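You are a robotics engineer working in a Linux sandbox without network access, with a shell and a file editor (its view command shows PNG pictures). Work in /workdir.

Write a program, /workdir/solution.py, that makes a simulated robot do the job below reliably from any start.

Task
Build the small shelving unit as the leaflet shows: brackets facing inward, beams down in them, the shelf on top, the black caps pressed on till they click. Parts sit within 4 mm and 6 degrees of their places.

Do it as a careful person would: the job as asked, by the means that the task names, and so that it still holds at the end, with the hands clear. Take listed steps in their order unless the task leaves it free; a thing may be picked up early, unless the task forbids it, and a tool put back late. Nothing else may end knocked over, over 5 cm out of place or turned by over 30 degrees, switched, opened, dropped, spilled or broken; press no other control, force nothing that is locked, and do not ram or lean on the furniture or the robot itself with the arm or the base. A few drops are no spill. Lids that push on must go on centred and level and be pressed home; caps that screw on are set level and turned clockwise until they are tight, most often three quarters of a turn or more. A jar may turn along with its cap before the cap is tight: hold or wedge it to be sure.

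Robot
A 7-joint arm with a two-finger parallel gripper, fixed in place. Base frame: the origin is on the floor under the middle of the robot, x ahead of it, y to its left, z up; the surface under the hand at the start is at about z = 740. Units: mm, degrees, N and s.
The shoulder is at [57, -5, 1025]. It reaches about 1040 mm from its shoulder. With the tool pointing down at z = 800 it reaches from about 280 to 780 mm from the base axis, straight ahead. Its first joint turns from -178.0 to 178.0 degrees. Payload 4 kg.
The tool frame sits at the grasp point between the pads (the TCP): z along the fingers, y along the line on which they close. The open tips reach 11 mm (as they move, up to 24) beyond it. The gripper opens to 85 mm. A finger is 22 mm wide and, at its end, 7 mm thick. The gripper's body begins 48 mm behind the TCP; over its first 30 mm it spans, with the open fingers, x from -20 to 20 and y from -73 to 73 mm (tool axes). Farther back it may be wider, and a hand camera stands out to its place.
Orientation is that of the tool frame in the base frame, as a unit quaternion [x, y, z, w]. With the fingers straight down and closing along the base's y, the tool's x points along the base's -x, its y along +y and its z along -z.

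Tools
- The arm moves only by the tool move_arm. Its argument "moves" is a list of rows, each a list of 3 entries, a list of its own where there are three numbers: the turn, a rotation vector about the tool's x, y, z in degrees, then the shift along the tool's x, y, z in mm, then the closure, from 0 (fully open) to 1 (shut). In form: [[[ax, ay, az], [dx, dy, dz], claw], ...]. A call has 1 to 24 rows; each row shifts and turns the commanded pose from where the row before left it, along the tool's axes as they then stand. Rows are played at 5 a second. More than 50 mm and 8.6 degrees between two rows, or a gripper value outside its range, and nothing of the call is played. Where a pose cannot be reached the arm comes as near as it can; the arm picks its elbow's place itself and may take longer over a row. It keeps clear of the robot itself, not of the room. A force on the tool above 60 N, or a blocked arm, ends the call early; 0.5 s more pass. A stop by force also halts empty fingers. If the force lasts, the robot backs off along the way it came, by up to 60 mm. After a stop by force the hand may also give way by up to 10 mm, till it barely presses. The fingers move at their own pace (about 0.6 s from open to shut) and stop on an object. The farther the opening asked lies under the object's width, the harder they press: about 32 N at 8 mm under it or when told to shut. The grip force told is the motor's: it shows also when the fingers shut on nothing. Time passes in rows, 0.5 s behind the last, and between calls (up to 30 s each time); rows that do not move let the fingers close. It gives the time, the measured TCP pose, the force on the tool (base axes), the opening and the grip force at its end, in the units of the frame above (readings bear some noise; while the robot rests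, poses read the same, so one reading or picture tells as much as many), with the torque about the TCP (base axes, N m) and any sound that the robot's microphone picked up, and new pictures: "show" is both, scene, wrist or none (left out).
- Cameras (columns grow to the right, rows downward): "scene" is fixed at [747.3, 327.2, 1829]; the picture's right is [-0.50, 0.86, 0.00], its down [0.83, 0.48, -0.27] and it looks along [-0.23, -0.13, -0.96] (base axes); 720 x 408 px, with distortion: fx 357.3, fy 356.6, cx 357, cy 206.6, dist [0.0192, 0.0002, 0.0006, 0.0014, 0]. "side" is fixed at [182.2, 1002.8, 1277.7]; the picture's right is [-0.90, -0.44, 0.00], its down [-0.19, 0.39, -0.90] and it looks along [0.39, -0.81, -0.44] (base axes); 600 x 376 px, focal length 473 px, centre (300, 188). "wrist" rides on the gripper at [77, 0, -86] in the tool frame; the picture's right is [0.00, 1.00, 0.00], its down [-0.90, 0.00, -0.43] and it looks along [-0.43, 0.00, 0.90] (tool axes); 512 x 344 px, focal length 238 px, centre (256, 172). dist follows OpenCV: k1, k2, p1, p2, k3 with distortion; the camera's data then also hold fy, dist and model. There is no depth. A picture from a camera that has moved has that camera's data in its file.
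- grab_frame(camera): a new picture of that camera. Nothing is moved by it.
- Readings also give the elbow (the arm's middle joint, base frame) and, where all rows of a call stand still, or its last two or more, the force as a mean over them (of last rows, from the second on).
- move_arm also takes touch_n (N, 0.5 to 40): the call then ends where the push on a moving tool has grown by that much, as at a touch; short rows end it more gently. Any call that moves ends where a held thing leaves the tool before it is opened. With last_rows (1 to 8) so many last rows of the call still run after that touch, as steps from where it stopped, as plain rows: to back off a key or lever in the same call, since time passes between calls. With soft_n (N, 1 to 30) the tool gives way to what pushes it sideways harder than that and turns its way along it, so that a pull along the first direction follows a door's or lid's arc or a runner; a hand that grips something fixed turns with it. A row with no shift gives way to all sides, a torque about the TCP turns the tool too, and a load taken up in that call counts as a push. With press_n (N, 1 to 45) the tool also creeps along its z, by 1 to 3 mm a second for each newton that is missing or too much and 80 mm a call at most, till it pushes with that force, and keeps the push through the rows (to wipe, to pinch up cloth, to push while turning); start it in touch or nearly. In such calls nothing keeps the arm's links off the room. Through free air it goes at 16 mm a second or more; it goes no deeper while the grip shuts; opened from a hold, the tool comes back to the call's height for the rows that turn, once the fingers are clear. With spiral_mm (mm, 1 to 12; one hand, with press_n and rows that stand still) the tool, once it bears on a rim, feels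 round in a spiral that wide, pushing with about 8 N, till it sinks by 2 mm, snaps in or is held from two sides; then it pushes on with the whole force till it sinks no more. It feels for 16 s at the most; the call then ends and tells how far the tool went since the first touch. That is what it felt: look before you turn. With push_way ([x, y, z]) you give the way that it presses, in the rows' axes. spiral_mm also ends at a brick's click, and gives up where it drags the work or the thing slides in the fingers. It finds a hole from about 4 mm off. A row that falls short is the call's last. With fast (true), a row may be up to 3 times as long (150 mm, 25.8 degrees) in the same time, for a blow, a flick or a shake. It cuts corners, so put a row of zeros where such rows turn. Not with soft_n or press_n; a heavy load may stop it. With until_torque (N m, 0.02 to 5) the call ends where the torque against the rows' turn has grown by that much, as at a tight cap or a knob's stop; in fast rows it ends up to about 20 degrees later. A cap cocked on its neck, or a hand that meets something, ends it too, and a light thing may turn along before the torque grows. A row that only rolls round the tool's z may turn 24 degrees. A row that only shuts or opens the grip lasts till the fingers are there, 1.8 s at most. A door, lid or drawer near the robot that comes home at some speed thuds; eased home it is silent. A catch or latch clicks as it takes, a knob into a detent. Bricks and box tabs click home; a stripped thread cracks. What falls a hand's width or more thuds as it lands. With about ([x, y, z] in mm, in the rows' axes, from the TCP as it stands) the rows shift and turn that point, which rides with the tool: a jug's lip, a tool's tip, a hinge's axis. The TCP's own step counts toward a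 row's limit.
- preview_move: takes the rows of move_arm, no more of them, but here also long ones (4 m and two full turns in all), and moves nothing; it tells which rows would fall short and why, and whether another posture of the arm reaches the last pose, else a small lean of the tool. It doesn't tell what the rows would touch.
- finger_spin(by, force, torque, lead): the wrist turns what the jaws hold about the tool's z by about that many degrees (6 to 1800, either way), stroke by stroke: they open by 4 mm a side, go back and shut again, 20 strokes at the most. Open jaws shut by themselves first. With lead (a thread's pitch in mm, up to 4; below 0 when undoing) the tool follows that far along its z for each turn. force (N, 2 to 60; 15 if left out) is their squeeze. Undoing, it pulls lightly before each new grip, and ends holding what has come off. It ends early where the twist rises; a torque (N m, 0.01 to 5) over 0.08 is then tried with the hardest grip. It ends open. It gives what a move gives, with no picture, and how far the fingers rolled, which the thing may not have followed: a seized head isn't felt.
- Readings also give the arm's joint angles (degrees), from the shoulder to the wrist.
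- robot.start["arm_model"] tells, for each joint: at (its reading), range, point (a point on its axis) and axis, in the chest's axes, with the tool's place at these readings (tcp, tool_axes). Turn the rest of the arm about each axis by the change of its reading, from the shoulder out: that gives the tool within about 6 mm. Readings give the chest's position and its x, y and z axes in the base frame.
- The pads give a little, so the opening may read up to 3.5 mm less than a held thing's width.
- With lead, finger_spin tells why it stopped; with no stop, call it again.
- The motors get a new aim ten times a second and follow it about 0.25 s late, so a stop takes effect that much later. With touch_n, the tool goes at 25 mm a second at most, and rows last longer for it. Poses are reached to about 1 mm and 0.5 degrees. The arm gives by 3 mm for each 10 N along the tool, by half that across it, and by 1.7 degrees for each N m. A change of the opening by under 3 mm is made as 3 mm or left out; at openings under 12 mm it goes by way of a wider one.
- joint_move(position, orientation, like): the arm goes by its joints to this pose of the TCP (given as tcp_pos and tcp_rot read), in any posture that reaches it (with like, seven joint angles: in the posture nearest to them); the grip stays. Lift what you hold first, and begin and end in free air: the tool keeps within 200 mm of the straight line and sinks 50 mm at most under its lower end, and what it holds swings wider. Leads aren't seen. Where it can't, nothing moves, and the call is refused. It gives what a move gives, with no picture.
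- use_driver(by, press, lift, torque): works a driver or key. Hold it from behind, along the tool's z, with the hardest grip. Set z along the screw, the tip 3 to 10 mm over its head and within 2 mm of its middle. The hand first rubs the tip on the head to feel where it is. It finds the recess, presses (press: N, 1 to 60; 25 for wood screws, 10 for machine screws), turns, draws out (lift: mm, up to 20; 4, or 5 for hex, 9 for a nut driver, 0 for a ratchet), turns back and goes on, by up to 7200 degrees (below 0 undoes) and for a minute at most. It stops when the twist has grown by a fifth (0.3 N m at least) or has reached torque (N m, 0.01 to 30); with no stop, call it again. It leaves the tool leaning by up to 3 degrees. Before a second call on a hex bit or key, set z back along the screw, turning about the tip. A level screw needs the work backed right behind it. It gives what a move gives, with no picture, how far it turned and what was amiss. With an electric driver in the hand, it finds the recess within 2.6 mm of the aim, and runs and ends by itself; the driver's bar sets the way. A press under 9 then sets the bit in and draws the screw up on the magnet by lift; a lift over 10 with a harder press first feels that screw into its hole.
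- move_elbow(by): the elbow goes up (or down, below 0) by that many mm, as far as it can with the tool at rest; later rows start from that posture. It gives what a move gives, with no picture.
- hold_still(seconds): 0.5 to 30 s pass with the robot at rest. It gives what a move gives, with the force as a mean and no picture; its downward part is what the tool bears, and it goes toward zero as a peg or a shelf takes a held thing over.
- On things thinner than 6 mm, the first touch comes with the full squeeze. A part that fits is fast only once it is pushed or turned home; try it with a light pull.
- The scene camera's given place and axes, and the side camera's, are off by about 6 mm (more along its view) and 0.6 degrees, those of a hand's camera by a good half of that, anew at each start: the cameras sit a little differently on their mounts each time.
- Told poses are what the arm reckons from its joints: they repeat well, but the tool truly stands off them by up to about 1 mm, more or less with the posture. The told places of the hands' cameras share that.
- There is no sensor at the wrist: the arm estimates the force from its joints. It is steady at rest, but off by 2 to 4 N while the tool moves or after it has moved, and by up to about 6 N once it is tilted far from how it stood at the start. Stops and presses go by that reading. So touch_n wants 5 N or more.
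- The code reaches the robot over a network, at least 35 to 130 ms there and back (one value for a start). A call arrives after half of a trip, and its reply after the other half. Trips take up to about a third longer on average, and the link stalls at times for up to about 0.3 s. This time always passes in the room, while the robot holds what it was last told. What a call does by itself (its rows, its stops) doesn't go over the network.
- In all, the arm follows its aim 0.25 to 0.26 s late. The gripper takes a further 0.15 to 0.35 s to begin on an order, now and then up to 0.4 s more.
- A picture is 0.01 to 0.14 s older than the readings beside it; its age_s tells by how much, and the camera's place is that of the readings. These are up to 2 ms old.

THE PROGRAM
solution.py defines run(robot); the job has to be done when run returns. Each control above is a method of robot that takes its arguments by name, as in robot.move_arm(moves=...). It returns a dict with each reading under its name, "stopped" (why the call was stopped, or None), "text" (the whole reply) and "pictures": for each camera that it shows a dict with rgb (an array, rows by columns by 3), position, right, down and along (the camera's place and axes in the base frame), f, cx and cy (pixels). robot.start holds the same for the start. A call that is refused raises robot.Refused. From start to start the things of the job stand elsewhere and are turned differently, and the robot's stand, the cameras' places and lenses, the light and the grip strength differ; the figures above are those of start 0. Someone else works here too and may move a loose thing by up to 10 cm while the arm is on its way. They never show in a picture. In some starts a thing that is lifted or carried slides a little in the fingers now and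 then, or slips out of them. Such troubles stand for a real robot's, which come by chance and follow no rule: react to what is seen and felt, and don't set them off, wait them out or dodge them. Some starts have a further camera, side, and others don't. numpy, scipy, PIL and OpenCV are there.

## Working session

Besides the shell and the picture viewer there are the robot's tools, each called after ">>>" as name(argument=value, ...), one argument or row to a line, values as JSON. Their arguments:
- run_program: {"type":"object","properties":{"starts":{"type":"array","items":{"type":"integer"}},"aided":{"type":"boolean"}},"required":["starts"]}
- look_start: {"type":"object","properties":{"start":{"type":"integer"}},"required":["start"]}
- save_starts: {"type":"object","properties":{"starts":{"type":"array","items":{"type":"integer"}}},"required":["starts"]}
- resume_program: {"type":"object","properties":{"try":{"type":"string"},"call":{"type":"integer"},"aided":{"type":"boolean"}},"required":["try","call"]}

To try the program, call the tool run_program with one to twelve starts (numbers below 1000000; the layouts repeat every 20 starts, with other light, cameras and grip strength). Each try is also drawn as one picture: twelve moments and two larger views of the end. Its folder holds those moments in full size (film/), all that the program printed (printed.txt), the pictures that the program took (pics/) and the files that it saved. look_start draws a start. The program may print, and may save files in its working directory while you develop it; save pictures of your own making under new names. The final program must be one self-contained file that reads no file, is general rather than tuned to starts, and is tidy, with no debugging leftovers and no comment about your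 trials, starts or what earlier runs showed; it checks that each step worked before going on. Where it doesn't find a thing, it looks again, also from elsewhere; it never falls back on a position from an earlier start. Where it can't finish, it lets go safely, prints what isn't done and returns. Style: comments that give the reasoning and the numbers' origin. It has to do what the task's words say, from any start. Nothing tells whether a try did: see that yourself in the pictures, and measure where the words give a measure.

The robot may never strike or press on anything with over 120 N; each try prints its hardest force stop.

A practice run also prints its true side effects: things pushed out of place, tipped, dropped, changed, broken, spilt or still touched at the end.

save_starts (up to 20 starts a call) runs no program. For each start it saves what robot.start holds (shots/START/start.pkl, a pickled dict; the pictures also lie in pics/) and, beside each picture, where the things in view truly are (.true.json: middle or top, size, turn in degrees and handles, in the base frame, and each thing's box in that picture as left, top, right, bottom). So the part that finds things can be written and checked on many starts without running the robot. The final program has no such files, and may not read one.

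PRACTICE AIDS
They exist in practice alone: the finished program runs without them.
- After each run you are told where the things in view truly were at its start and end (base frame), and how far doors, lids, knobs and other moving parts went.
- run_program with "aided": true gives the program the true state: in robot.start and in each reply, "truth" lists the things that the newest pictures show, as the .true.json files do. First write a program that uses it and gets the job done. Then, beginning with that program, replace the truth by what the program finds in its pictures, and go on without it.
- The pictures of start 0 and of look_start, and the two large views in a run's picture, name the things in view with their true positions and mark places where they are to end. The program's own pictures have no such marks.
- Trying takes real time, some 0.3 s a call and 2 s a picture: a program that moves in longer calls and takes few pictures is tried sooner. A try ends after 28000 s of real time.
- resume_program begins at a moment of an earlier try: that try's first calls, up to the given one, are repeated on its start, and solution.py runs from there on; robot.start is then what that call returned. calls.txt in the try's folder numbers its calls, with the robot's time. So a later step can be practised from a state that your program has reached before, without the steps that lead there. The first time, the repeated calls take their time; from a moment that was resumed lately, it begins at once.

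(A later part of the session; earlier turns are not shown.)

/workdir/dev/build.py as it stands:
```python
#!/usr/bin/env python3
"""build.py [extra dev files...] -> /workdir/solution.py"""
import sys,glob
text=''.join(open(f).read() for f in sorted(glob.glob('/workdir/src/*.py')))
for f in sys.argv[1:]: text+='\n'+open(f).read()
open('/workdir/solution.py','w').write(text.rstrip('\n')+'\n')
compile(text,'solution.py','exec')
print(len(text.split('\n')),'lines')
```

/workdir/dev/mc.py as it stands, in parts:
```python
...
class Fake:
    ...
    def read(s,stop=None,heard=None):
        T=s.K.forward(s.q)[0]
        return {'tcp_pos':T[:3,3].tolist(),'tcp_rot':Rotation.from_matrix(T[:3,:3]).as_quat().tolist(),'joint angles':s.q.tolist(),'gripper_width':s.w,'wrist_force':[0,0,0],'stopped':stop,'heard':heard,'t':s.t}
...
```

```bash
cd /workdir; cat src/60_plan.py
```

```text
# ---------------------------------------------------------------- planning how to hold a part

def unit_places():
    """Where the parts belong, in the base's frame and in the leaflet's order: {(kind, number): pose}."""
    post_top = PLATE_THICKNESS + POST_LENGTH
    beam_floor = PLATE_THICKNESS + BRACKET_FLOOR
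    places = {}
    for n, (x, y) in enumerate(CORNERS):  # the brackets' bisector, 45 degrees in a post's frame, points inward
        middle = x * SOCKET_X, y * SOCKET_Y, post_top - POST_LENGTH / 2
        places['post', n] = turned((heading([-x, -y]) - 45) * Z, middle)
    for n, side in enumerate((1, -1)):
        places['long beam', n] = turned(90 * Z, (side * SOCKET_X, 0, beam_floor + BEAM_HEIGHT / 2))
    for n, side in enumerate((1, -1)):
        places['short beam', n] = pose((0, side * SOCKET_Y, beam_floor + BEAM_HEIGHT / 2))
    places['shelf', 0] = pose((0, 0, beam_floor + BEAM_HEIGHT))
    for n, (x, y) in enumerate(CORNERS):  # a cap is half as deep as it is high
        places['cap', n] = pose((x * SOCKET_X, y * SOCKET_Y, post_top))
    return places


PLACES = unit_places()
_HALF_TURNS = [turned(180 * axis) for axis in (0 * X, X, Y, Z)]
# The turns that leave a part as it was.
SYMMETRIES = {'post': [np.eye(4)], 'long beam': _HALF_TURNS, 'short beam': _HALF_TURNS, 'shelf': _HALF_TURNS[::3],
              'cap': [turned(yaw * Z) for yaw in range(0, 360, 90)]}
# The sides that a part can be set down with on top, by how many quarter turns it then still needs.
# A flat beam goes by way of standing on end, since fingers cannot get under it to roll it.
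_BEAM_SIDES = [[Z, -Z], [X, -X], [Y, -Y]]
SIDES_UP = {'post': [[Z], [X, -X, Y, -Y]], 'long beam': _BEAM_SIDES, 'short beam': _BEAM_SIDES, 'shelf': [[Z]],
            'cap': [[Z], [X, -X, Y, -Y], [-Z]]}
# How far over its place a part first meets the unit: the socket's rim, or the posts' tops.
_OVER_BRACKET = POST_LENGTH - BRACKET_FLOOR
ENTRIES = {'post': SOCKET_TOP - PLATE_THICKNESS, 'long beam': _OVER_BRACKET, 'short beam': _OVER_BRACKET,
           'shelf': _OVER_BRACKET - BEAM_HEIGHT + 5, 'cap': CAP_HEIGHT / 2}
HOVER = 20.  # over the entry or the ground, for the last look
APPROACH = 55.  # along the fingers, before a grip and after letting go
LIFT = 40.
ELBOW_ROOM = Shape([block(0, 0, 105, 153, 0, 180)], 200)  # the finished unit, and 30 mm more for the hand


class Grips:
    """Ways to hold a part across one axis of one of its boxes: tool poses in the part's frame, and their costs.
    The fingertips reach `depths` past an anchor, from all round in steps of 15 degrees."""

    def __init__(self, name, axis, anchors, depths, sideways=(0,), box=0):
        part = PARTS[name]
        low, high = part.shape.boxes[box]
        self.width = (high - low) @ axis
        tip = tip_reach(self.width)
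        across = np.c_[np.cross(axis, np.roll(axis, 1)), axis, np.roll(axis, 1)]
        poses = np.array([pose(anchor, across @ spin(angle * Y) @ spin(flip * Z)) @ pose((side, 0, depth - tip))
                          for anchor, depth, side, angle, flip
                          in itertools.product(anchors, depths, sideways, range(0, 360, 15), (0, 180))])
        pad = apply(poses, [(x, 0, tip - back) for x in range(-10, 11, 2) for back in np.arange(.5, 37)])
        touching = ((pad > low) & (pad < high)).all(2)
        areas = 2. * touching.sum(1)
        centres, radii = hand_balls(self.width + 7)
        clear = np.min([Solids([part]).clearance(apply(poses @ pose(-back * Z), centres), radii)
                        for back in (0, 15, 30)], axis=0)
        keep = (areas > 100) & (clear > 3)
        self.poses = poses[keep]
        self.middles = (pad * touching[..., None]).sum(1)[keep] / touching.sum(1)[keep, None]
        # The end of a part that reaches over 80 mm toward the camera is out of the picture; one near it fills it.
        overhang = ((part.shape.corners - self.poses[:, None, :3, 3]) * self.poses[:, None, :3, 0]).sum(2).max(1)
        crowding = 70 - Solids([part]).clearance(apply(self.poses, CAMERA_PLACE[None]), 0., 70.)
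        self.costs = 400 / np.minimum(areas[keep], 400) + np.clip(overhang - 80, 0, 30) / 8 + crowding / 20

    def levers(self, axes):
        """The level distance from the grip to the part's middle, for the part (or a stack) turned so."""
        return np.linalg.norm((self.middles @ np.swapaxes(axes, -1, -2))[..., :2], axis=-1)


@functools.cache
def grips_of(name):
    """The sets of grips for a kind of part: posts over and under their brackets, the shelf by its fin."""
    if name == 'post':
        return [Grips(name, axis, [z * Z for z in (70, 62, 54, 0, -15, -35)], (10, 5, 0)) for axis in (X, Y)]
    if name == 'shelf':
        return [Grips(name, Y, [(x, 0, 17) for x in (-15, 0, 15)], (9, 5), box=1)]
    if name == 'cap':
        return [Grips(name, axis, [0 * X], (10, 8, 5.5, 3, 0, -3), (-5, 0, 5)) for axis in (X, Y)]
    anchors = [x * X for x in ((0, -21, 21, -42, 42, -65, 65) if name == 'long beam' else (0, -14, 14, -32, 32))]
    # On a flat beam the fingertips' lower corner comes to 4.8 mm under its middle, at each of the first few leans.
    depths = [(4.8 - 11 * math.sin(angle)) / math.cos(angle) for angle in np.radians(range(0, 61, 15))]
    return [Grips(name, Y, anchors, (8, 4, 0, -4)), Grips(name, Z, anchors, depths)]


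# The ends of the shut fingers, and their attitudes for a push along x: upright, or leaning to any side.
FINGERTIPS = Shape([block(0, 0, 11, 7, tip_reach(0) - 36, tip_reach(0))], 4)
PUSH_AXES = np.array([spin(side * Z) @ spin(tilt * Y) @ tool_axes(roll - side) for tilt in (0, 20, 40, 60, 72)
                      for side in range(0, 360 if tilt else 1, 30) for roll in range(0, 360, 90)])
RUN_UP = 7.  # the fingers come down that far behind a part that they are to push

# A move takes a part to its target, which is in the unit if there is a place; without a release, it only pushes.
Move = collections.namedtuple('Move', 'cost grip width opening release target place')


def distinct(moves):
    """The first of the moves to each target."""
    firsts = {}
    for move in moves:
        firsts.setdefault(tuple(move.target.round(2).flat), move)
    return list(firsts.values())


class Planner:
    """Finds the next move for a part: to a place in the unit, or else to a spot from which that is easier."""

    # (how much wider than the part the fingers open, room beside them, cost)
    OPENINGS = ((22, 4, 0), (14, 3, .4), (8, 1.5, 1.5))

    def __init__(self, bench, kinematics):
        self.bench, self.kinematics = bench, kinematics
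        self.tried = []  # the tool's poses in earlier moves; if one of these is wanted again, it has failed before

    def _reach_cost(self, tools, lift):
        """Leaning is the worse the more; so is coming close to a joint's limit at or over these poses."""
        stops = tools, tools @ pose(-APPROACH * Z), shifted(tools, lift * Z)
        ease = np.min([self.kinematics.ease(stop) for stop in stops], axis=0)
        repeats = sum((abs(tools - tool) < [.3, .3, .3, 6]).all((1, 2)) for tool in self.tried)
        costs = (lean(-tools[:, :3, 2]) / 35) ** 2 + np.maximum(16 - ease, 0) / 6 + 2 * repeats
        return np.where(ease > 5, costs, np.inf)

    def _room(self, tools, width, lift, obstacles):
        """The opening with which the fingers can come and go at each pose, and its cost."""
        def free(ways, opening, margin):
            # Raising the hand by the margin asks for that much room beside the fingers, and none under them.
            centres, radii = hand_balls(opening)
            return obstacles.clearance(apply(shifted(np.array(ways), margin * Z), centres), radii, 5.).min(0) >= margin

        openings, costs = np.zeros(len(tools)), np.full(len(tools), np.inf)
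        left = np.flatnonzero(free([shifted(tools, height * Z) for height in np.linspace(0, lift, 4)], width, 1.5))
        for extra, margin, cost in self.OPENINGS:
            if len(left):
                ways_in = [tools[left] @ pose(-back * Z) for back in np.linspace(0, APPROACH, 4)]
                fits = free(ways_in, width + extra, margin)
                openings[left[fits]], costs[left[fits]] = width + extra, cost
                left = left[~fits]
        return openings, costs + .8 * ~free([shifted(tools, -2 * Z)], width, .01)

    def _picks(self, part, grips, obstacles):
        """The grips that can be had where the part lies: (their numbers, openings, costs)."""
        tools = part.pose @ grips.poses
        # Only a leaning shelf is high enough off the ground for a nearly level hand.
        numbers = np.flatnonzero(lean(-tools[:, :3, 2]) < (88 if part.name == 'shelf' else 63))
        if not len(numbers):
            return numbers, np.zeros(0), np.zeros(0)
        tools = tools[numbers]
        openings, costs = self._room(tools, grips.width, LIFT, obstacles)
        costs += self._reach_cost(tools, LIFT) / 2 + (grips.costs + grips.levers(part.pose[:3, :3]) / 30)[numbers]
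        best = np.argsort(costs)[:min(np.isfinite(costs).sum(), 120)]
        return numbers[best], openings[best], costs[best]

    def moves(self, part, targets, lift, steepest, obstacles):
        """Moves of a part to targets, given as (pose, cost, place or None); the cheapest come first."""
        moves = []
        poses, target_costs = np.array([target[0] for target in targets]), np.array([target[1] for target in targets])
        for grips in grips_of(part.name) if targets else ():
            numbers, openings, costs = self._picks(part, grips, obstacles)
            tools = poses[:, None] @ grips.poses[numbers]
            t, g = np.nonzero(lean(-tools[..., :3, 2]) < steepest)
            if not len(t):
                continue
            totals = costs[g] + target_costs[t] + grips.levers(poses[:, :3, :3])[t, numbers[g]] / 30 \
                + self._reach_cost(tools[t, g], lift)
            order = np.argsort(totals)[:np.isfinite(totals).sum()]
            found = len(moves)
            for first in range(0, min(len(order), 1200), 100):
                batch = order[first:first + 100]
                releases, extras = self._room(tools[t[batch], g[batch]], grips.width, lift, obstacles)
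                moves += [Move(totals[n] + extra, grips.poses[numbers[g[n]]], grips.width, openings[g[n]], release,
                               poses[t[n]], targets[t[n]][2])
                          for n, release, extra in zip(batch, releases, extras) if np.isfinite(extra)]
                if len(moves) > found + 20:
                    break
        return sorted(moves, key=lambda move: move.cost)

    def spots(self, part, sides_up):
        """Targets for setting a part down, flat on the board or the table, with room around and well within reach."""
        bench = self.bench
        things = Solids(bench.things(part)[2:] + bench.keep_out + [Thing('unit', ELBOW_ROOM, bench.base.pose)])
        grid = np.array([(x, y, 0) for x in range(-115, 270, 23) for y in range(-480, 481, 30)], float)
        places = apply(bench.board.pose, grid)
        room = things.clearance(places[:, None] + 15 * Z, 0., 110.)
        costs = (110 - room) / 40 + (abs(np.linalg.norm(places[:, :2], axis=1) - 540) / 130) ** 2 \
            + np.linalg.norm(places - part.pose[:3, 3], axis=1) / 500
        turns = [spin(yaw * Z) @ frame_along(up)[:, [1, 2, 0]].T for up in sides_up for yaw in range(0, 360, 30)]
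        outlines = np.array([np.r_[part.shape.corners, part.shape.skin[::7]] @ turn.T for turn in turns])
        targets, taken = [], []
        for n in np.argsort(costs):
            if len(taken) == 8:
                break
            if room[n] < 28 or any(np.linalg.norm(grid[n] - other) < 60 for other in taken):
                continue
            beyond = (abs(outlines[..., :2] + grid[n, :2]) - BOARD.boxes[0, 1, :2]).max(2)
            on_board = beyond.max(1) < -6
            on_table = beyond.min(1) > 28
            middles = grid[n] + np.outer(np.where(on_board, 0, -BOARD_THICKNESS) - outlines[..., 2].min(1), Z)
            clear = things.clearance(apply(bench.board.pose, outlines + middles[:, None]), 0.) > 14
            usable = np.flatnonzero((on_board | on_table) & clear)
            targets += [(bench.board.pose @ pose(middles[k], turns[k]), costs[n], None) for k in usable]
            taken += [grid[n]] * (len(usable) > 0)
        return targets

    def _to_unit(self, part, steepest, obstacles):
        """Moves to the open places of the part's kind, with the hand leaning by less than `steepest` there."""
        targets = [(self.bench.base.pose @ at @ symmetry, .3 * place[1], place) for place, at in PLACES.items()
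                   if place[0] == part.name and place not in self.bench.built for symmetry in SYMMETRIES[part.name]]
        return self.moves(part, targets, ENTRIES[part.name] + HOVER, steepest, obstacles)

    def _carry(self, part, spots, obstacles):
        """The best move to one of the spots, given level by level, from which the part gets a level further."""
        for level, targets in enumerate(spots):
            for move in distinct(self.moves(part, targets, HOVER, 78, obstacles))[:8]:
                resting = part.at(move.target)
                if self.moves(resting, spots[level - 1], HOVER, 78, obstacles) if level \
                        else self._to_unit(resting, 33, obstacles):
                    return move
        return None

    def _strokes(self, part, way, obstacles):
        """The poses in which the shut fingers can meet a part to push it that way, and their costs."""
        body, solid = apply(part.pose, part.shape.corners), Solids([part])
        axes = spin(heading(way) * Z) @ PUSH_AXES
        tips = FINGERTIPS.points @ np.swapaxes(axes, 1, 2)
        lowest = np.array([tip[tip[:, 2] < tip[:, 2].min() + 1].mean(0) for tip in tips])
        lowest[:, 2] = tips[..., 2].min(1)
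        behind = np.r_[part.pose[:2, 3], body[:, 2].min()] - 200 * way
        side = np.cross(Z, way) * np.ptp(body @ np.cross(Z, way))
        # A low push at the middle moves a part best.  9.5 mm just clears the board, for a part that lies beside it.
        options = list(itertools.product((0, -.3, .3), (3, 9.5, 17)))
        places = np.array([behind + lane * side + level * Z - lowest for lane, level in options]).reshape(-1, 3)
        costs = np.repeat([5 * abs(lane) + level / 12 for lane, level in options], len(axes))
        tools = np.array([pose(place, turn) for place, turn in zip(places, itertools.cycle(axes))])
        runs = solid.travel(apply(tools, FINGERTIPS.points), way)
        tools[:, :3, 3] += np.minimum(runs, 400)[:, None] * way
        bites = solid.travel(apply(shifted(tools, 2 * Z - 6 * way), FINGERTIPS.points), way) < 14
        centres, radii = hand_balls(0)
        backs = np.array([[pose(-back * Z)] for back in np.linspace(0, APPROACH, 4)])
        ways_in = shifted(tools, 2 * Z - RUN_UP * way) @ backs
        free = Solids(obstacles.things + [part]).clearance(apply(ways_in, centres), radii, 5.).min(0) > 2
        costs += self._reach_cost(tools, LIFT) / 2
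        usable = bites & free & np.isfinite(costs)
        return tools[usable], costs[usable]

    def _pushes(self, part, obstacles):
        """Moves that push a part along or across itself, one for each target; the cheapest come first."""
        sizes = np.diff(part.shape.boxes[0], axis=0)[0]
        along = heading(part.pose[:3, np.argmax(sizes * np.linalg.norm(part.pose[:2, :3], axis=0))])
        core = apply(part.pose, part.shape.skin + part.shape.inward)  # what merely grazes the part does not stop it
        moves, (centres, radii) = [], hand_balls(0)
        for way in (spin((along + turn) * Z)[:, 0] for turn in range(0, 360, 90)):
            tools, costs = self._strokes(part, way, obstacles)
            for distance in range(10, int(min(obstacles.travel(core, way), 110)) + 1, 10) if len(tools) else ():
                ends = shifted(tools, distance * way + 2 * Z)  # that much higher, the ground is no obstacle
                costs = np.where(obstacles.clearance(apply(ends, centres), radii, 5.) > 2, costs, np.inf)
                totals = costs + self._reach_cost(ends, LIFT) / 2 + distance / 50
                target, best = shifted(part.pose, distance * way), np.argmin(totals)
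                on_table = abs(apply(inverse(self.bench.table.pose), target[:3, 3]) - TABLE.boxes[0].mean(0))[:2] \
                    < np.diff(TABLE.boxes[0], axis=0)[0, :2] / 2 - 40
                if distance % 30 == 20 and np.isfinite(totals[best]) and on_table.all():
                    moves.append(Move(totals[best], inverse(part.pose) @ tools[best], 0, 0, None,
                                      landed(part, target, obstacles), None))
        return sorted(moves, key=lambda move: move.cost)

    def _next(self, part, afresh, obstacles):
        """In order of liking: straight in, to a better spot, in with the hand leaning far, or a push."""
        direct = [] if afresh else self._to_unit(part, 33, obstacles)
        # The tilt of a tipped cap is seen to some 5 degrees only, and it shifts as the fingers close.
        if direct and not (part.name == 'cap' and lean(part.pose[:3, 2]) > 5):
            return direct[0]
        spots = [self.spots(part, sides) for sides in SIDES_UP[part.name]]
        move = self._carry(part, spots, obstacles)
        if not (move or afresh):
            move = next(iter(direct or self._to_unit(part, 63, obstacles)), None)
        if move:
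            return move
        pushes = self._pushes(part, obstacles)
        for move in pushes:
            if self._carry(part.at(move.target), spots, obstacles):
                return move
        # Where no one push will do, the part is at least brought more into the open.
        column = np.outer((20, 70, 120), Z)
        return min(pushes, default=None,
                   key=lambda move: move.cost - obstacles.clearance(move.target[:3, 3] + column, 0., 100.) / 8)

    def plan(self, part, afresh=False):
        """The next move, or None if there is none.  With `afresh` it does not go into the unit."""
        move = self._next(part, afresh, self.bench.obstacles(part))
        if move:
            self.tried += [part.pose @ move.grip, move.target @ move.grip]
        return move

    def shut_in(self, part):
        """Whether the steps before a part's own would make it much harder to take from where it lies."""
        def cheapest(obstacles):
            return min(self._picks(part, grips, obstacles)[2].min(initial=99) for grips in grips_of(part.name))

        earlier = list(itertools.takewhile(lambda name: name != part.name, PARTS))
        things = [thing for thing in self.bench.things(part) if thing.name not in earlier] + self.bench.keep_out
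        unit_then = [PARTS[name].at(self.bench.base.pose @ at) for (name, _), at in PLACES.items() if name in earlier]
        return cheapest(Solids(things + unit_then)) > cheapest(Solids(things)) + 1.5

    def still_free(self, target, held, width):
        """Whether the closed fingers have room when the part is brought to its target as it is now held."""
        centres, radii = hand_balls(width)
        return self.bench.obstacles().clearance(apply(target @ inverse(held.pose), centres), radii) > -1

    def parkings(self, held, width, origin):
        """Moves that set down the part as it is held, best first: on a free spot, or else where it came from."""
        targets = [target for sides in SIDES_UP[held.name] for target in self.spots(held.at(origin), sides)]
        poses = np.array([origin] + [target[0] for target in targets])
        tools = poses @ inverse(held.pose)
        releases, costs = self._room(tools, width, HOVER, self.bench.obstacles())
        costs += self._reach_cost(tools, HOVER) + ([10] + [target[1] for target in targets])
        return [Move(costs[n], inverse(held.pose), width, width, max(releases[n], width + 8), poses[n], None)
                for n in np.argsort(costs, kind='stable')[:10]]
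```

```bash
cd /workdir; python3 dev/build.py; cp solution.py final_v2.py; python3 -m pyflakes solution.py 2>/dev/null; python3 -c "import ast;ast.parse(open('solution.py').read())"; awk 'length>120' solution.py | wc -l; grep -n -i -E "truth|open\(|pickle|debug|trial|start [0-9]" solution.py; md5sum solution.py
```

```text
2133 lines
0
cf1ddc70b1667f81e7449b04ed4d167b  solution.py
```

>>> run_program(
  starts=[2001,3102,4203,5306,6407,7508],
)

```text
start 2001: the program ran to its end; ended at 1824 s after 1024 calls; force stops 0; side effects: none; picture: runs/039_start2001/film.png
truly, at the start (base frame, mm): shelving post middle [514.0, -185.0, 829.0], turned -90.0 degrees; shelving post middle [514.0, -241.0, 829.0], turned -90.0 degrees; shelving post middle [514.0, -297.0, 829.0], turned -90.0 degrees; shelving post middle [514.0, -353.0, 829.0], turned -90.0 degrees; long beam middle [438.0, -265.0, 760.0], turned -90.0 degrees; long beam middle [391.0, -265.0, 760.0], turned -90.0 degrees; short beam middle [304.0, -191.0, 760.0], turned -133.0 degrees; short beam middle [472.0, -317.0, 760.0], turned 92.0 degrees; steel shelf middle [463.0, 280.0, 776.0], turned -90.0 degrees; post cap middle [323.0, 379.0, 757.0], turned 61.0 degrees; post cap middle [339.0, 322.0, 757.0], turned -131.0 degrees; post cap middle [286.0, 210.0, 757.0], turned -8.0 degrees; post cap middle [285.0, 53.0, 757.0], turned -158.0 degrees; shelving base middle [413.0, 10.0, 766.0], turned -90.0 degrees; shelving kit board middle [413.0, 10.0, 751.0], turned -90.0 degrees; shelving leaflet middle [737.0, 244.0, 873.0], turned -80.0 degrees
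truly, at the end (base frame, mm): shelving post middle [469.0, 115.0, 837.0], turned -180.0 degrees; shelving post middle [356.0, 115.0, 837.0], turned -90.0 degrees; shelving post middle [469.0, -94.0, 837.0], turned 90.0 degrees; shelving post middle [357.0, -94.0, 837.0], turned 0.0 degrees; long beam middle [351.0, 10.0, 872.0], turned 90.0 degrees; long beam middle [474.0, 10.0, 872.0], turned -90.0 degrees; short beam middle [413.0, 120.0, 872.0], turned 180.0 degrees; short beam middle [413.0, -100.0, 872.0], turned 0.0 degrees; steel shelf middle [413.0, 9.0, 896.0], turned -90.0 degrees; post cap middle [474.0, -99.0, 917.0], turned 0.0 degrees; post cap middle [351.0, 120.0, 917.0], turned -89.0 degrees; post cap middle [475.0, 120.0, 917.0], turned -90.0 degrees; post cap middle [351.0, -100.0, 917.0], turned -180.0 degrees; shelving base middle [413.0, 10.0, 766.0], turned -90.0 degrees; shelving kit board middle [413.0, 10.0, 751.0], turned -90.0 degrees
Trying anew: the held thing left the tool.
Trying anew: the short beam is not where it was.
Trying anew: stopped in row 10: the held thing left the tool.
Trying anew: the shelf does not go in.
Trying anew: stopped in row 9: the held thing left the tool.
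The unit is built.

start 3102: the program ran to its end; ended at 1104 s after 645 calls; force stops 0; side effects: none; picture: runs/039_start3102/film.png
truly, at the start (base frame, mm): shelving post middle [514.0, -135.0, 829.0], turned -90.0 degrees; shelving post middle [514.0, -191.0, 829.0], turned -90.0 degrees; shelving post middle [514.0, -247.0, 829.0], turned -90.0 degrees; shelving post middle [514.0, -303.0, 829.0], turned -90.0 degrees; long beam middle [438.0, -215.0, 760.0], turned -90.0 degrees; long beam middle [391.0, -215.0, 760.0], turned -90.0 degrees; short beam middle [314.0, -328.0, 760.0], turned 144.0 degrees; short beam middle [547.0, -44.0, 760.0], turned -123.0 degrees; steel shelf middle [463.0, 330.0, 776.0], turned -90.0 degrees; post cap middle [302.0, 473.0, 753.0], turned 30.0 degrees; post cap middle [305.0, 396.0, 757.0], turned 179.0 degrees; post cap middle [317.0, 243.0, 757.0], turned 96.0 degrees; post cap middle [261.0, 261.0, 753.0], turned 45.0 degrees; shelving base middle [413.0, 60.0, 766.0], turned -90.0 degrees; shelving kit board middle [413.0, 60.0, 751.0], turned -90.0 degrees
truly, at the end (base frame, mm): shelving post middle [470.0, 165.0, 837.0], turned 180.0 degrees; shelving post middle [357.0, 164.0, 837.0], turned -90.0 degrees; shelving post middle [469.0, -44.0, 837.0], turned 90.0 degrees; shelving post middle [357.0, -44.0, 837.0], turned 0.0 degrees; long beam middle [352.0, 60.0, 872.0], turned -90.0 degrees; long beam middle [475.0, 59.0, 872.0], turned -90.0 degrees; short beam middle [413.0, -50.0, 872.0], turned 0.0 degrees; short beam middle [413.0, 170.0, 872.0], turned 0.0 degrees; steel shelf middle [414.0, 60.0, 896.0], turned 90.0 degrees; post cap middle [351.0, -50.0, 917.0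], turned 0.0 degrees; post cap middle [475.0, -50.0, 917.0], turned -91.0 degrees; post cap middle [475.0, 170.0, 917.0], turned 0.0 degrees; post cap middle [351.0, 170.0, 917.0], turned -179.0 degrees; shelving base middle [413.0, 60.0, 766.0], turned -90.0 degrees; shelving kit board middle [413.0, 60.0, 751.0], turned -90.0 degrees
The unit is built.

start 4203: the program ran to its end; ended at 1529 s after 861 calls; force stops 0; side effects: none; picture: runs/039_start4203/film.png
truly, at the start (base frame, mm): shelving post middle [614.0, -135.0, 829.0], turned -90.0 degrees; shelving post middle [614.0, -191.0, 829.0], turned -90.0 degrees; shelving post middle [614.0, -247.0, 829.0], turned -90.0 degrees; shelving post middle [614.0, -303.0, 829.0], turned -90.0 degrees; long beam middle [538.0, -215.0, 760.0], turned -90.0 degrees; long beam middle [491.0, -215.0, 760.0], turned -90.0 degrees; short beam middle [406.0, -228.0, 760.0], turned -169.0 degrees; short beam middle [358.0, -9.0, 746.0], turned 91.0 degrees; steel shelf middle [563.0, 330.0, 776.0], turned -90.0 degrees; post cap middle [574.0, 489.0, 748.0], turned -51.0 degrees; post cap middle [460.0, 412.0, 757.0], turned 71.0 degrees; post cap middle [404.0, 223.0, 757.0], turned 95.0 degrees; post cap middle [641.0, 169.0, 757.0], turned 70.0 degrees; shelving base middle [513.0, 60.0, 766.0], turned -90.0 degrees; shelving kit board middle [513.0, 60.0, 751.0], turned -90.0 degrees
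truly, at the end (base frame, mm): shelving post middle [570.0, 164.0, 837.0], turned 180.0 degrees; shelving post middle [456.0, 165.0, 837.0], turned -90.0 degrees; shelving post middle [569.0, -44.0, 837.0], turned 90.0 degrees; shelving post middle [456.0, -44.0, 837.0], turned 0.0 degrees; long beam middle [451.0, 60.0, 872.0], turned -90.0 degrees; long beam middle [575.0, 60.0, 872.0], turned -90.0 degrees; short beam middle [513.0, 170.0, 872.0], turned 180.0 degrees; short beam middle [513.0, -49.0, 872.0], turned 180.0 degrees; steel shelf middle [513.0, 61.0, 896.0], turned 90.0 degrees; post cap middle [451.0, 170.0, 917.0], turned -180.0 degrees; post cap middle [575.0, 170.0, 917.0], turned -180.0 degrees; post cap middle [575.0, -50.0, 917.0], turned -90.0 degrees; post cap middle [451.0, -50.0, 917.0], turned 90.0 degrees; shelving base middle [513.0, 60.0, 766.0], turned -90.0 degrees; shelving kit board middle [513.0, 60.0, 751.0], turned -90.0 degrees
Trying anew: the held thing left the tool.
Trying anew: stopped in row 5: the held thing left the tool.
Trying anew: the fingers did not get hold of the cap.
Trying anew: the cap is not where it was.
The unit is built.

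start 5306: the program ran to its end; ended at 1194 s after 661 calls; force stops 0; side effects: none; picture: runs/039_start5306/film.png
truly, at the start (base frame, mm): shelving post middle [514.0, -235.0, 829.0], turned -90.0 degrees; shelving post middle [514.0, -291.0, 829.0], turned -90.0 degrees; shelving post middle [514.0, -347.0, 829.0], turned -90.0 degrees; shelving post middle [514.0, -403.0, 829.0], turned -90.0 degrees; long beam middle [438.0, -315.0, 760.0], turned -90.0 degrees; long beam middle [391.0, -315.0, 760.0], turned -90.0 degrees; short beam middle [345.0, -315.0, 760.0], turned -90.0 degrees; short beam middle [264.0, -185.0, 758.0], turned -54.0 degrees; steel shelf middle [463.0, 230.0, 776.0], turned -90.0 degrees; post cap middle [395.0, 393.0, 748.0], turned -21.0 degrees; post cap middle [343.0, 359.0, 757.0], turned -81.0 degrees; post cap middle [268.0, 83.0, 756.0], turned 52.0 degrees; post cap middle [282.0, -97.0, 757.0], turned -4.0 degrees
truly, at the end (base frame, mm): shelving post middle [469.0, 65.0, 837.0], turned 180.0 degrees; shelving post middle [356.0, 65.0, 837.0], turned -90.0 degrees; shelving post middle [469.0, -144.0, 837.0], turned 90.0 degrees; shelving post middle [357.0, -144.0, 837.0], turned 0.0 degrees; long beam middle [351.0, -40.0, 872.0], turned -90.0 degrees; long beam middle [475.0, -40.0, 872.0], turned -90.0 degrees; short beam middle [413.0, -150.0, 872.0], turned 0.0 degrees; short beam middle [413.0, 70.0, 872.0], turned 0.0 degrees; steel shelf middle [413.0, -39.0, 896.0], turned 90.0 degrees; post cap middle [475.0, -150.0, 917.0], turned 0.0 degrees; post cap middle [351.0, 70.0, 917.0], turned -180.0 degrees; post cap middle [475.0, 70.0, 917.0], turned 90.0 degrees; post cap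 middle [352.0, -150.0, 917.0], turned -180.0 degrees; shelving base middle [413.0, -40.0, 766.0], turned -90.0 degrees; shelving kit board middle [413.0, -40.0, 751.0], turned -90.0 degrees
The unit is built.

start 6407: the program ran to its end; ended at 1405 s after 782 calls; force stops 0; side effects: none; picture: runs/039_start6407/film.png
truly, at the start (base frame, mm): shelving post middle [664.0, -35.0, 829.0], turned -90.0 degrees; shelving post middle [664.0, -91.0, 829.0], turned -90.0 degrees; shelving post middle [664.0, -147.0, 829.0], turned -90.0 degrees; shelving post middle [664.0, -203.0, 829.0], turned -90.0 degrees; long beam middle [428.0, 72.0, 760.0], turned 86.0 degrees; long beam middle [497.0, -226.0, 760.0], turned 10.0 degrees; short beam middle [532.0, -39.0, 760.0], turned -168.0 degrees; short beam middle [561.0, -119.0, 760.0], turned 16.0 degrees; steel shelf middle [613.0, 430.0, 776.0], turned -90.0 degrees; post cap middle [524.0, 598.0, 748.0], turned -17.0 degrees; post cap middle [460.0, 534.0, 757.0], turned 74.0 degrees; post cap middle [413.0, 357.0, 754.0], turned -109.0 degrees; post cap middle [430.0, 441.0, 757.0], turned -54.0 degrees; shelving base middle [563.0, 160.0, 766.0], turned -90.0 degrees; shelving kit board middle [563.0, 160.0, 751.0], turned -90.0 degrees
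truly, at the end (base frame, mm): shelving post middle [619.0, 264.0, 837.0], turned -180.0 degrees; shelving post middle [507.0, 264.0, 837.0], turned -90.0 degrees; shelving post middle [619.0, 56.0, 837.0], turned 90.0 degrees; shelving post middle [506.0, 56.0, 837.0], turned 0.0 degrees; long beam middle [625.0, 160.0, 872.0], turned 90.0 degrees; long beam middle [501.0, 160.0, 872.0], turned -90.0 degrees; short beam middle [563.0, 270.0, 872.0], turned -180.0 degrees; short beam middle [563.0, 50.0, 872.0], turned 0.0 degrees; steel shelf middle [562.0, 160.0, 896.0], turned 90.0 degrees; post cap middle [501.0, 50.0, 917.0], turned -90.0 degrees; post cap middle [625.0, 50.0, 917.0], turned 0.0 degrees; post cap middle [625.0, 270.0, 917.0], turned 90.0 degrees; post cap middle [501.0, 270.0, 917.0], turned 0.0 degrees; shelving base middle [563.0, 160.0, 766.0], turned -90.0 degrees; shelving kit board middle [563.0, 160.0, 751.0], turned -90.0 degrees
truly, parts that move: gift box right side turns from 90 (shut) to 0 (open) degrees: 0 at the start, 0 to 0 on the way, 0 at the end; gift box right lid wing turns from 90 (shut) to 0 (open) degrees: 0 at the start, 0 to 0 on the way, 0 at the end; gift box right back ear turns from 90 (shut) to 0 (open) degrees: 0 at the start, 0 to 0 on the way, 0 at the end; gift box lid turns from 90 (shut) to 0 (open) degrees: 0 at the start, 0 to 0 on the way, 0 at the end; gift box lid flap turns from 90 (shut) to 0 (open) degrees: 0 at the start, 0 to 0 on the way, 0 at the end; gift box right front ear turns from 90 (shut) to 0 (open) degrees: -0 at the start, -0 to -0 on the way, -0 at the end
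Trying anew: the short beam has moved.
Trying anew: stopped in row 5: the held thing left the tool.
The unit is built.

start 7508: the program ran to its end; ended at 1263 s after 699 calls; force stops 0; side effects: none; picture: runs/039_start7508/film.png
truly, at the start (base frame, mm): shelving post middle [714.0, -135.0, 829.0], turned -90.0 degrees; shelving post middle [714.0, -191.0, 829.0], turned -90.0 degrees; shelving post middle [714.0, -247.0, 829.0], turned -90.0 degrees; shelving post middle [714.0, -303.0, 829.0], turned -90.0 degrees; long beam middle [638.0, -215.0, 760.0], turned -90.0 degrees; long beam middle [591.0, -215.0, 760.0], turned -90.0 degrees; short beam middle [545.0, -215.0, 760.0], turned -90.0 degrees; short beam middle [470.0, -202.0, 760.0], turned -14.0 degrees; steel shelf middle [663.0, 330.0, 776.0], turned -90.0 degrees; post cap middle [586.0, 470.0, 754.0], turned -119.0 degrees; post cap middle [514.0, 371.0, 757.0], turned -58.0 degrees; post cap middle [465.0, 279.0, 754.0], turned 51.0 degrees; post cap middle [502.0, 217.0, 757.0], turned -178.0 degrees; shelving base middle [613.0, 60.0, 766.0], turned -90.0 degrees; shelving kit board middle [613.0, 60.0, 751.0], turned -90.0 degrees
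truly, at the end (base frame, mm): shelving post middle [670.0, 165.0, 837.0], turned 180.0 degrees; shelving post middle [557.0, 165.0, 837.0], turned -90.0 degrees; shelving post middle [670.0, -44.0, 837.0], turned 90.0 degrees; shelving post middle [557.0, -44.0, 837.0], turned 0.0 degrees; long beam middle [551.0, 60.0, 872.0], turned -90.0 degrees; long beam middle [675.0, 60.0, 872.0], turned -90.0 degrees; short beam middle [613.0, 170.0, 872.0], turned -180.0 degrees; short beam middle [613.0, -50.0, 872.0], turned 0.0 degrees; steel shelf middle [613.0, 61.0, 896.0], turned 90.0 degrees; post cap middle [551.0, -49.0, 917.0], turned 0.0 degrees; post cap middle [675.0, -49.0, 917.0], turned -90.0 degrees; post cap middle [551.0, 170.0, 917.0], turned 90.0 degrees; post cap middle [675.0, 170.0, 917.0], turned 90.0 degrees; shelving base middle [613.0, 60.0, 766.0], turned -90.0 degrees; shelving kit board middle [613.0, 60.0, 751.0], turned -90.0 degrees
truly, parts that move: gift box right side turns from 90 (shut) to 0 (open) degrees: 0 at the start, 0 to 0 on the way, 0 at the end
Trying anew: the cap has moved.
The unit is built.
```

View /workdir/runs/039_start2001/film.png

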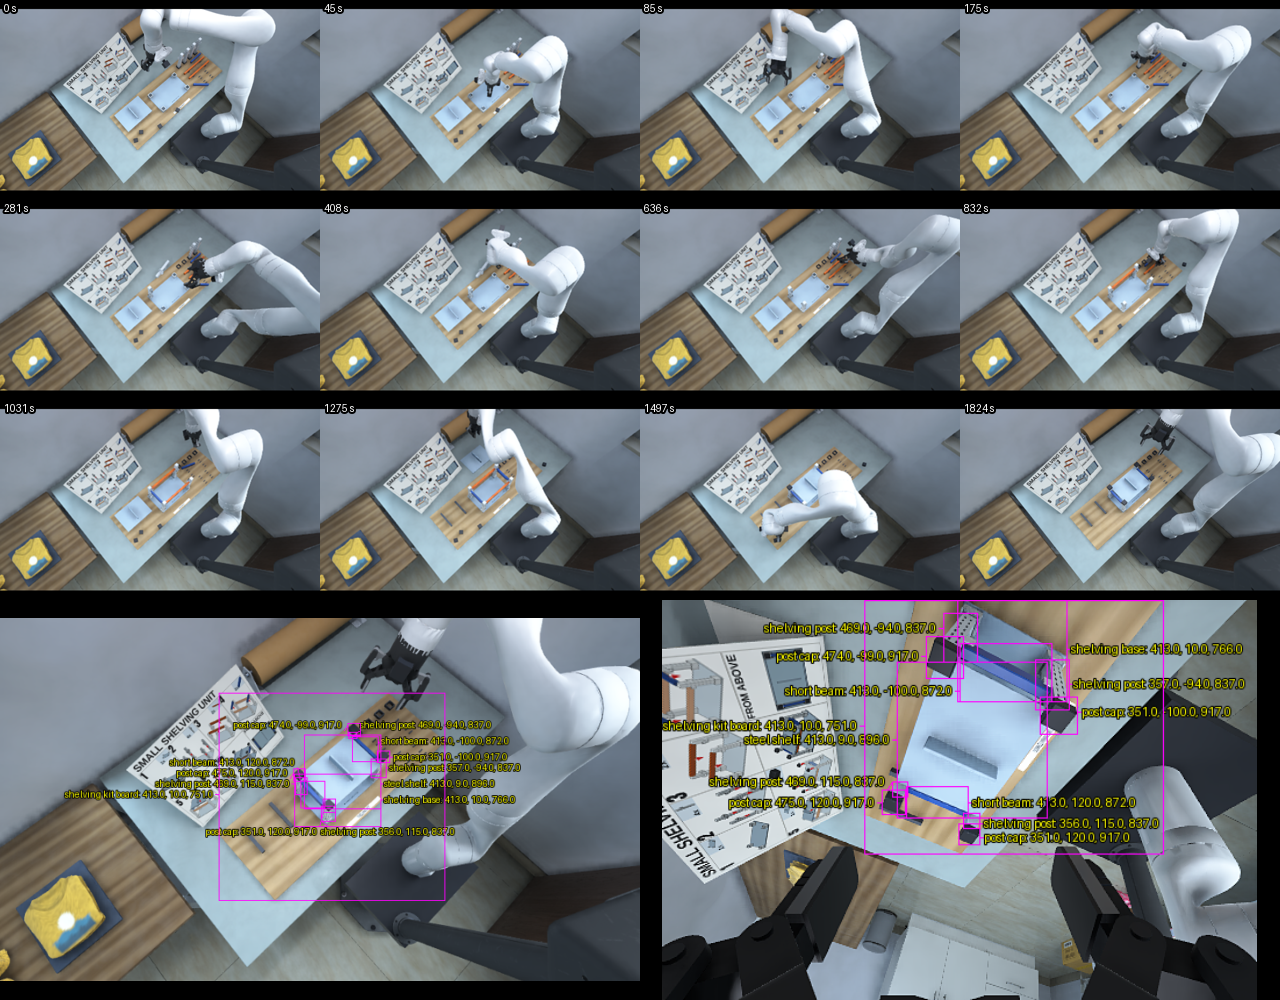

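View /workdir/runs/039_start4203/film.png

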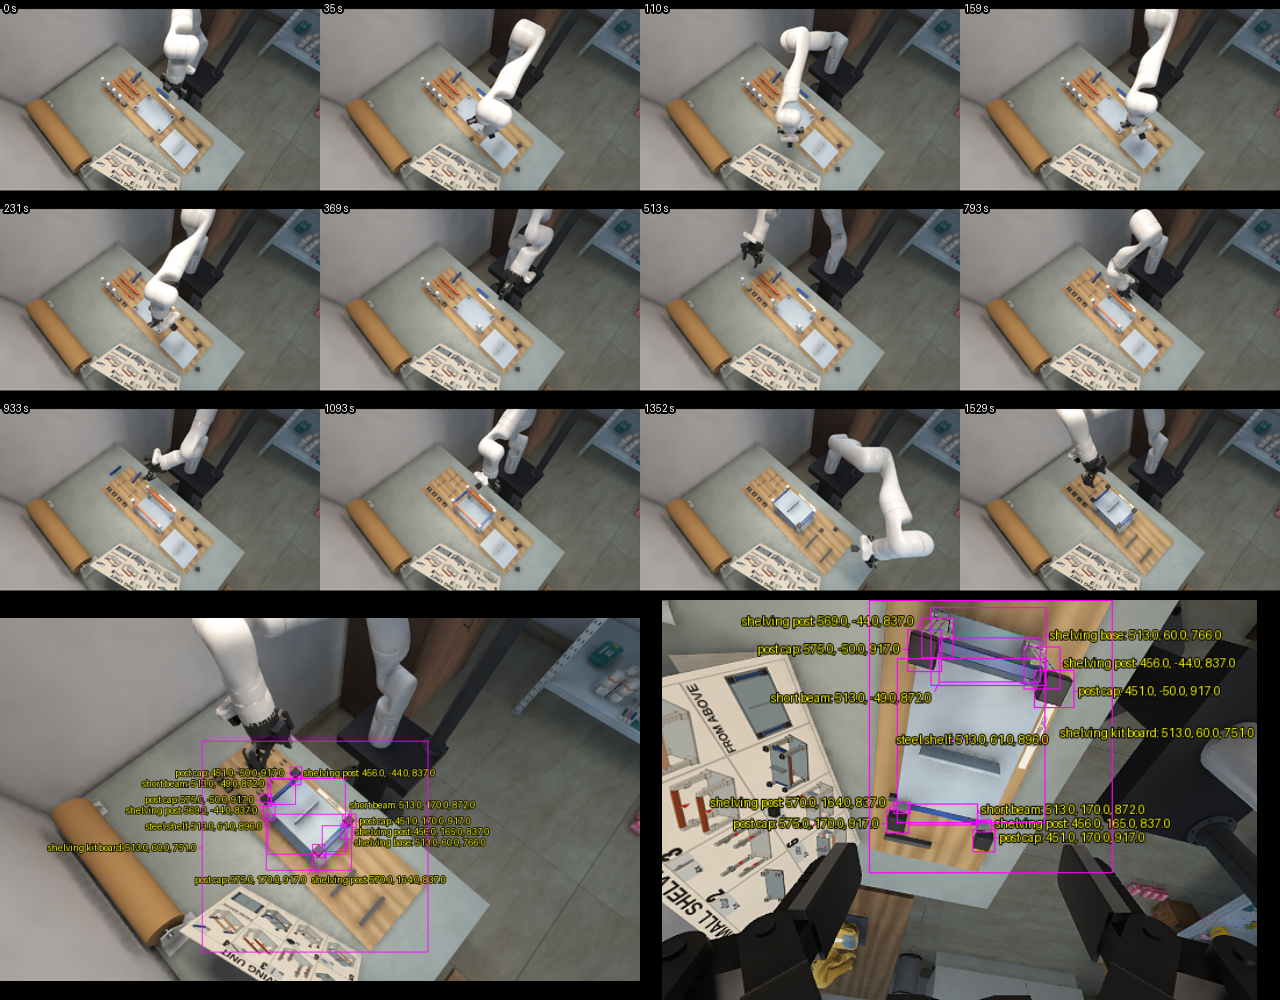

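```bash
cd /workdir; ls runs/039_start2001; sed -n 1,5p runs/039_start2001/calls.txt | cut -c1-250; grep -c . runs/039_start2001/calls.txt; grep -n -i "left" runs/039_start2001/calls.txt | cut -c1-250
```

```text
calls.txt
film
film.png
pics
printed.txt
solution.py
1 5.7 s move_arm
2 6.7 s move_arm
3 6.8 s grab_frame
4 10.4 s move_arm
5 11.4 s move_arm
1018
```

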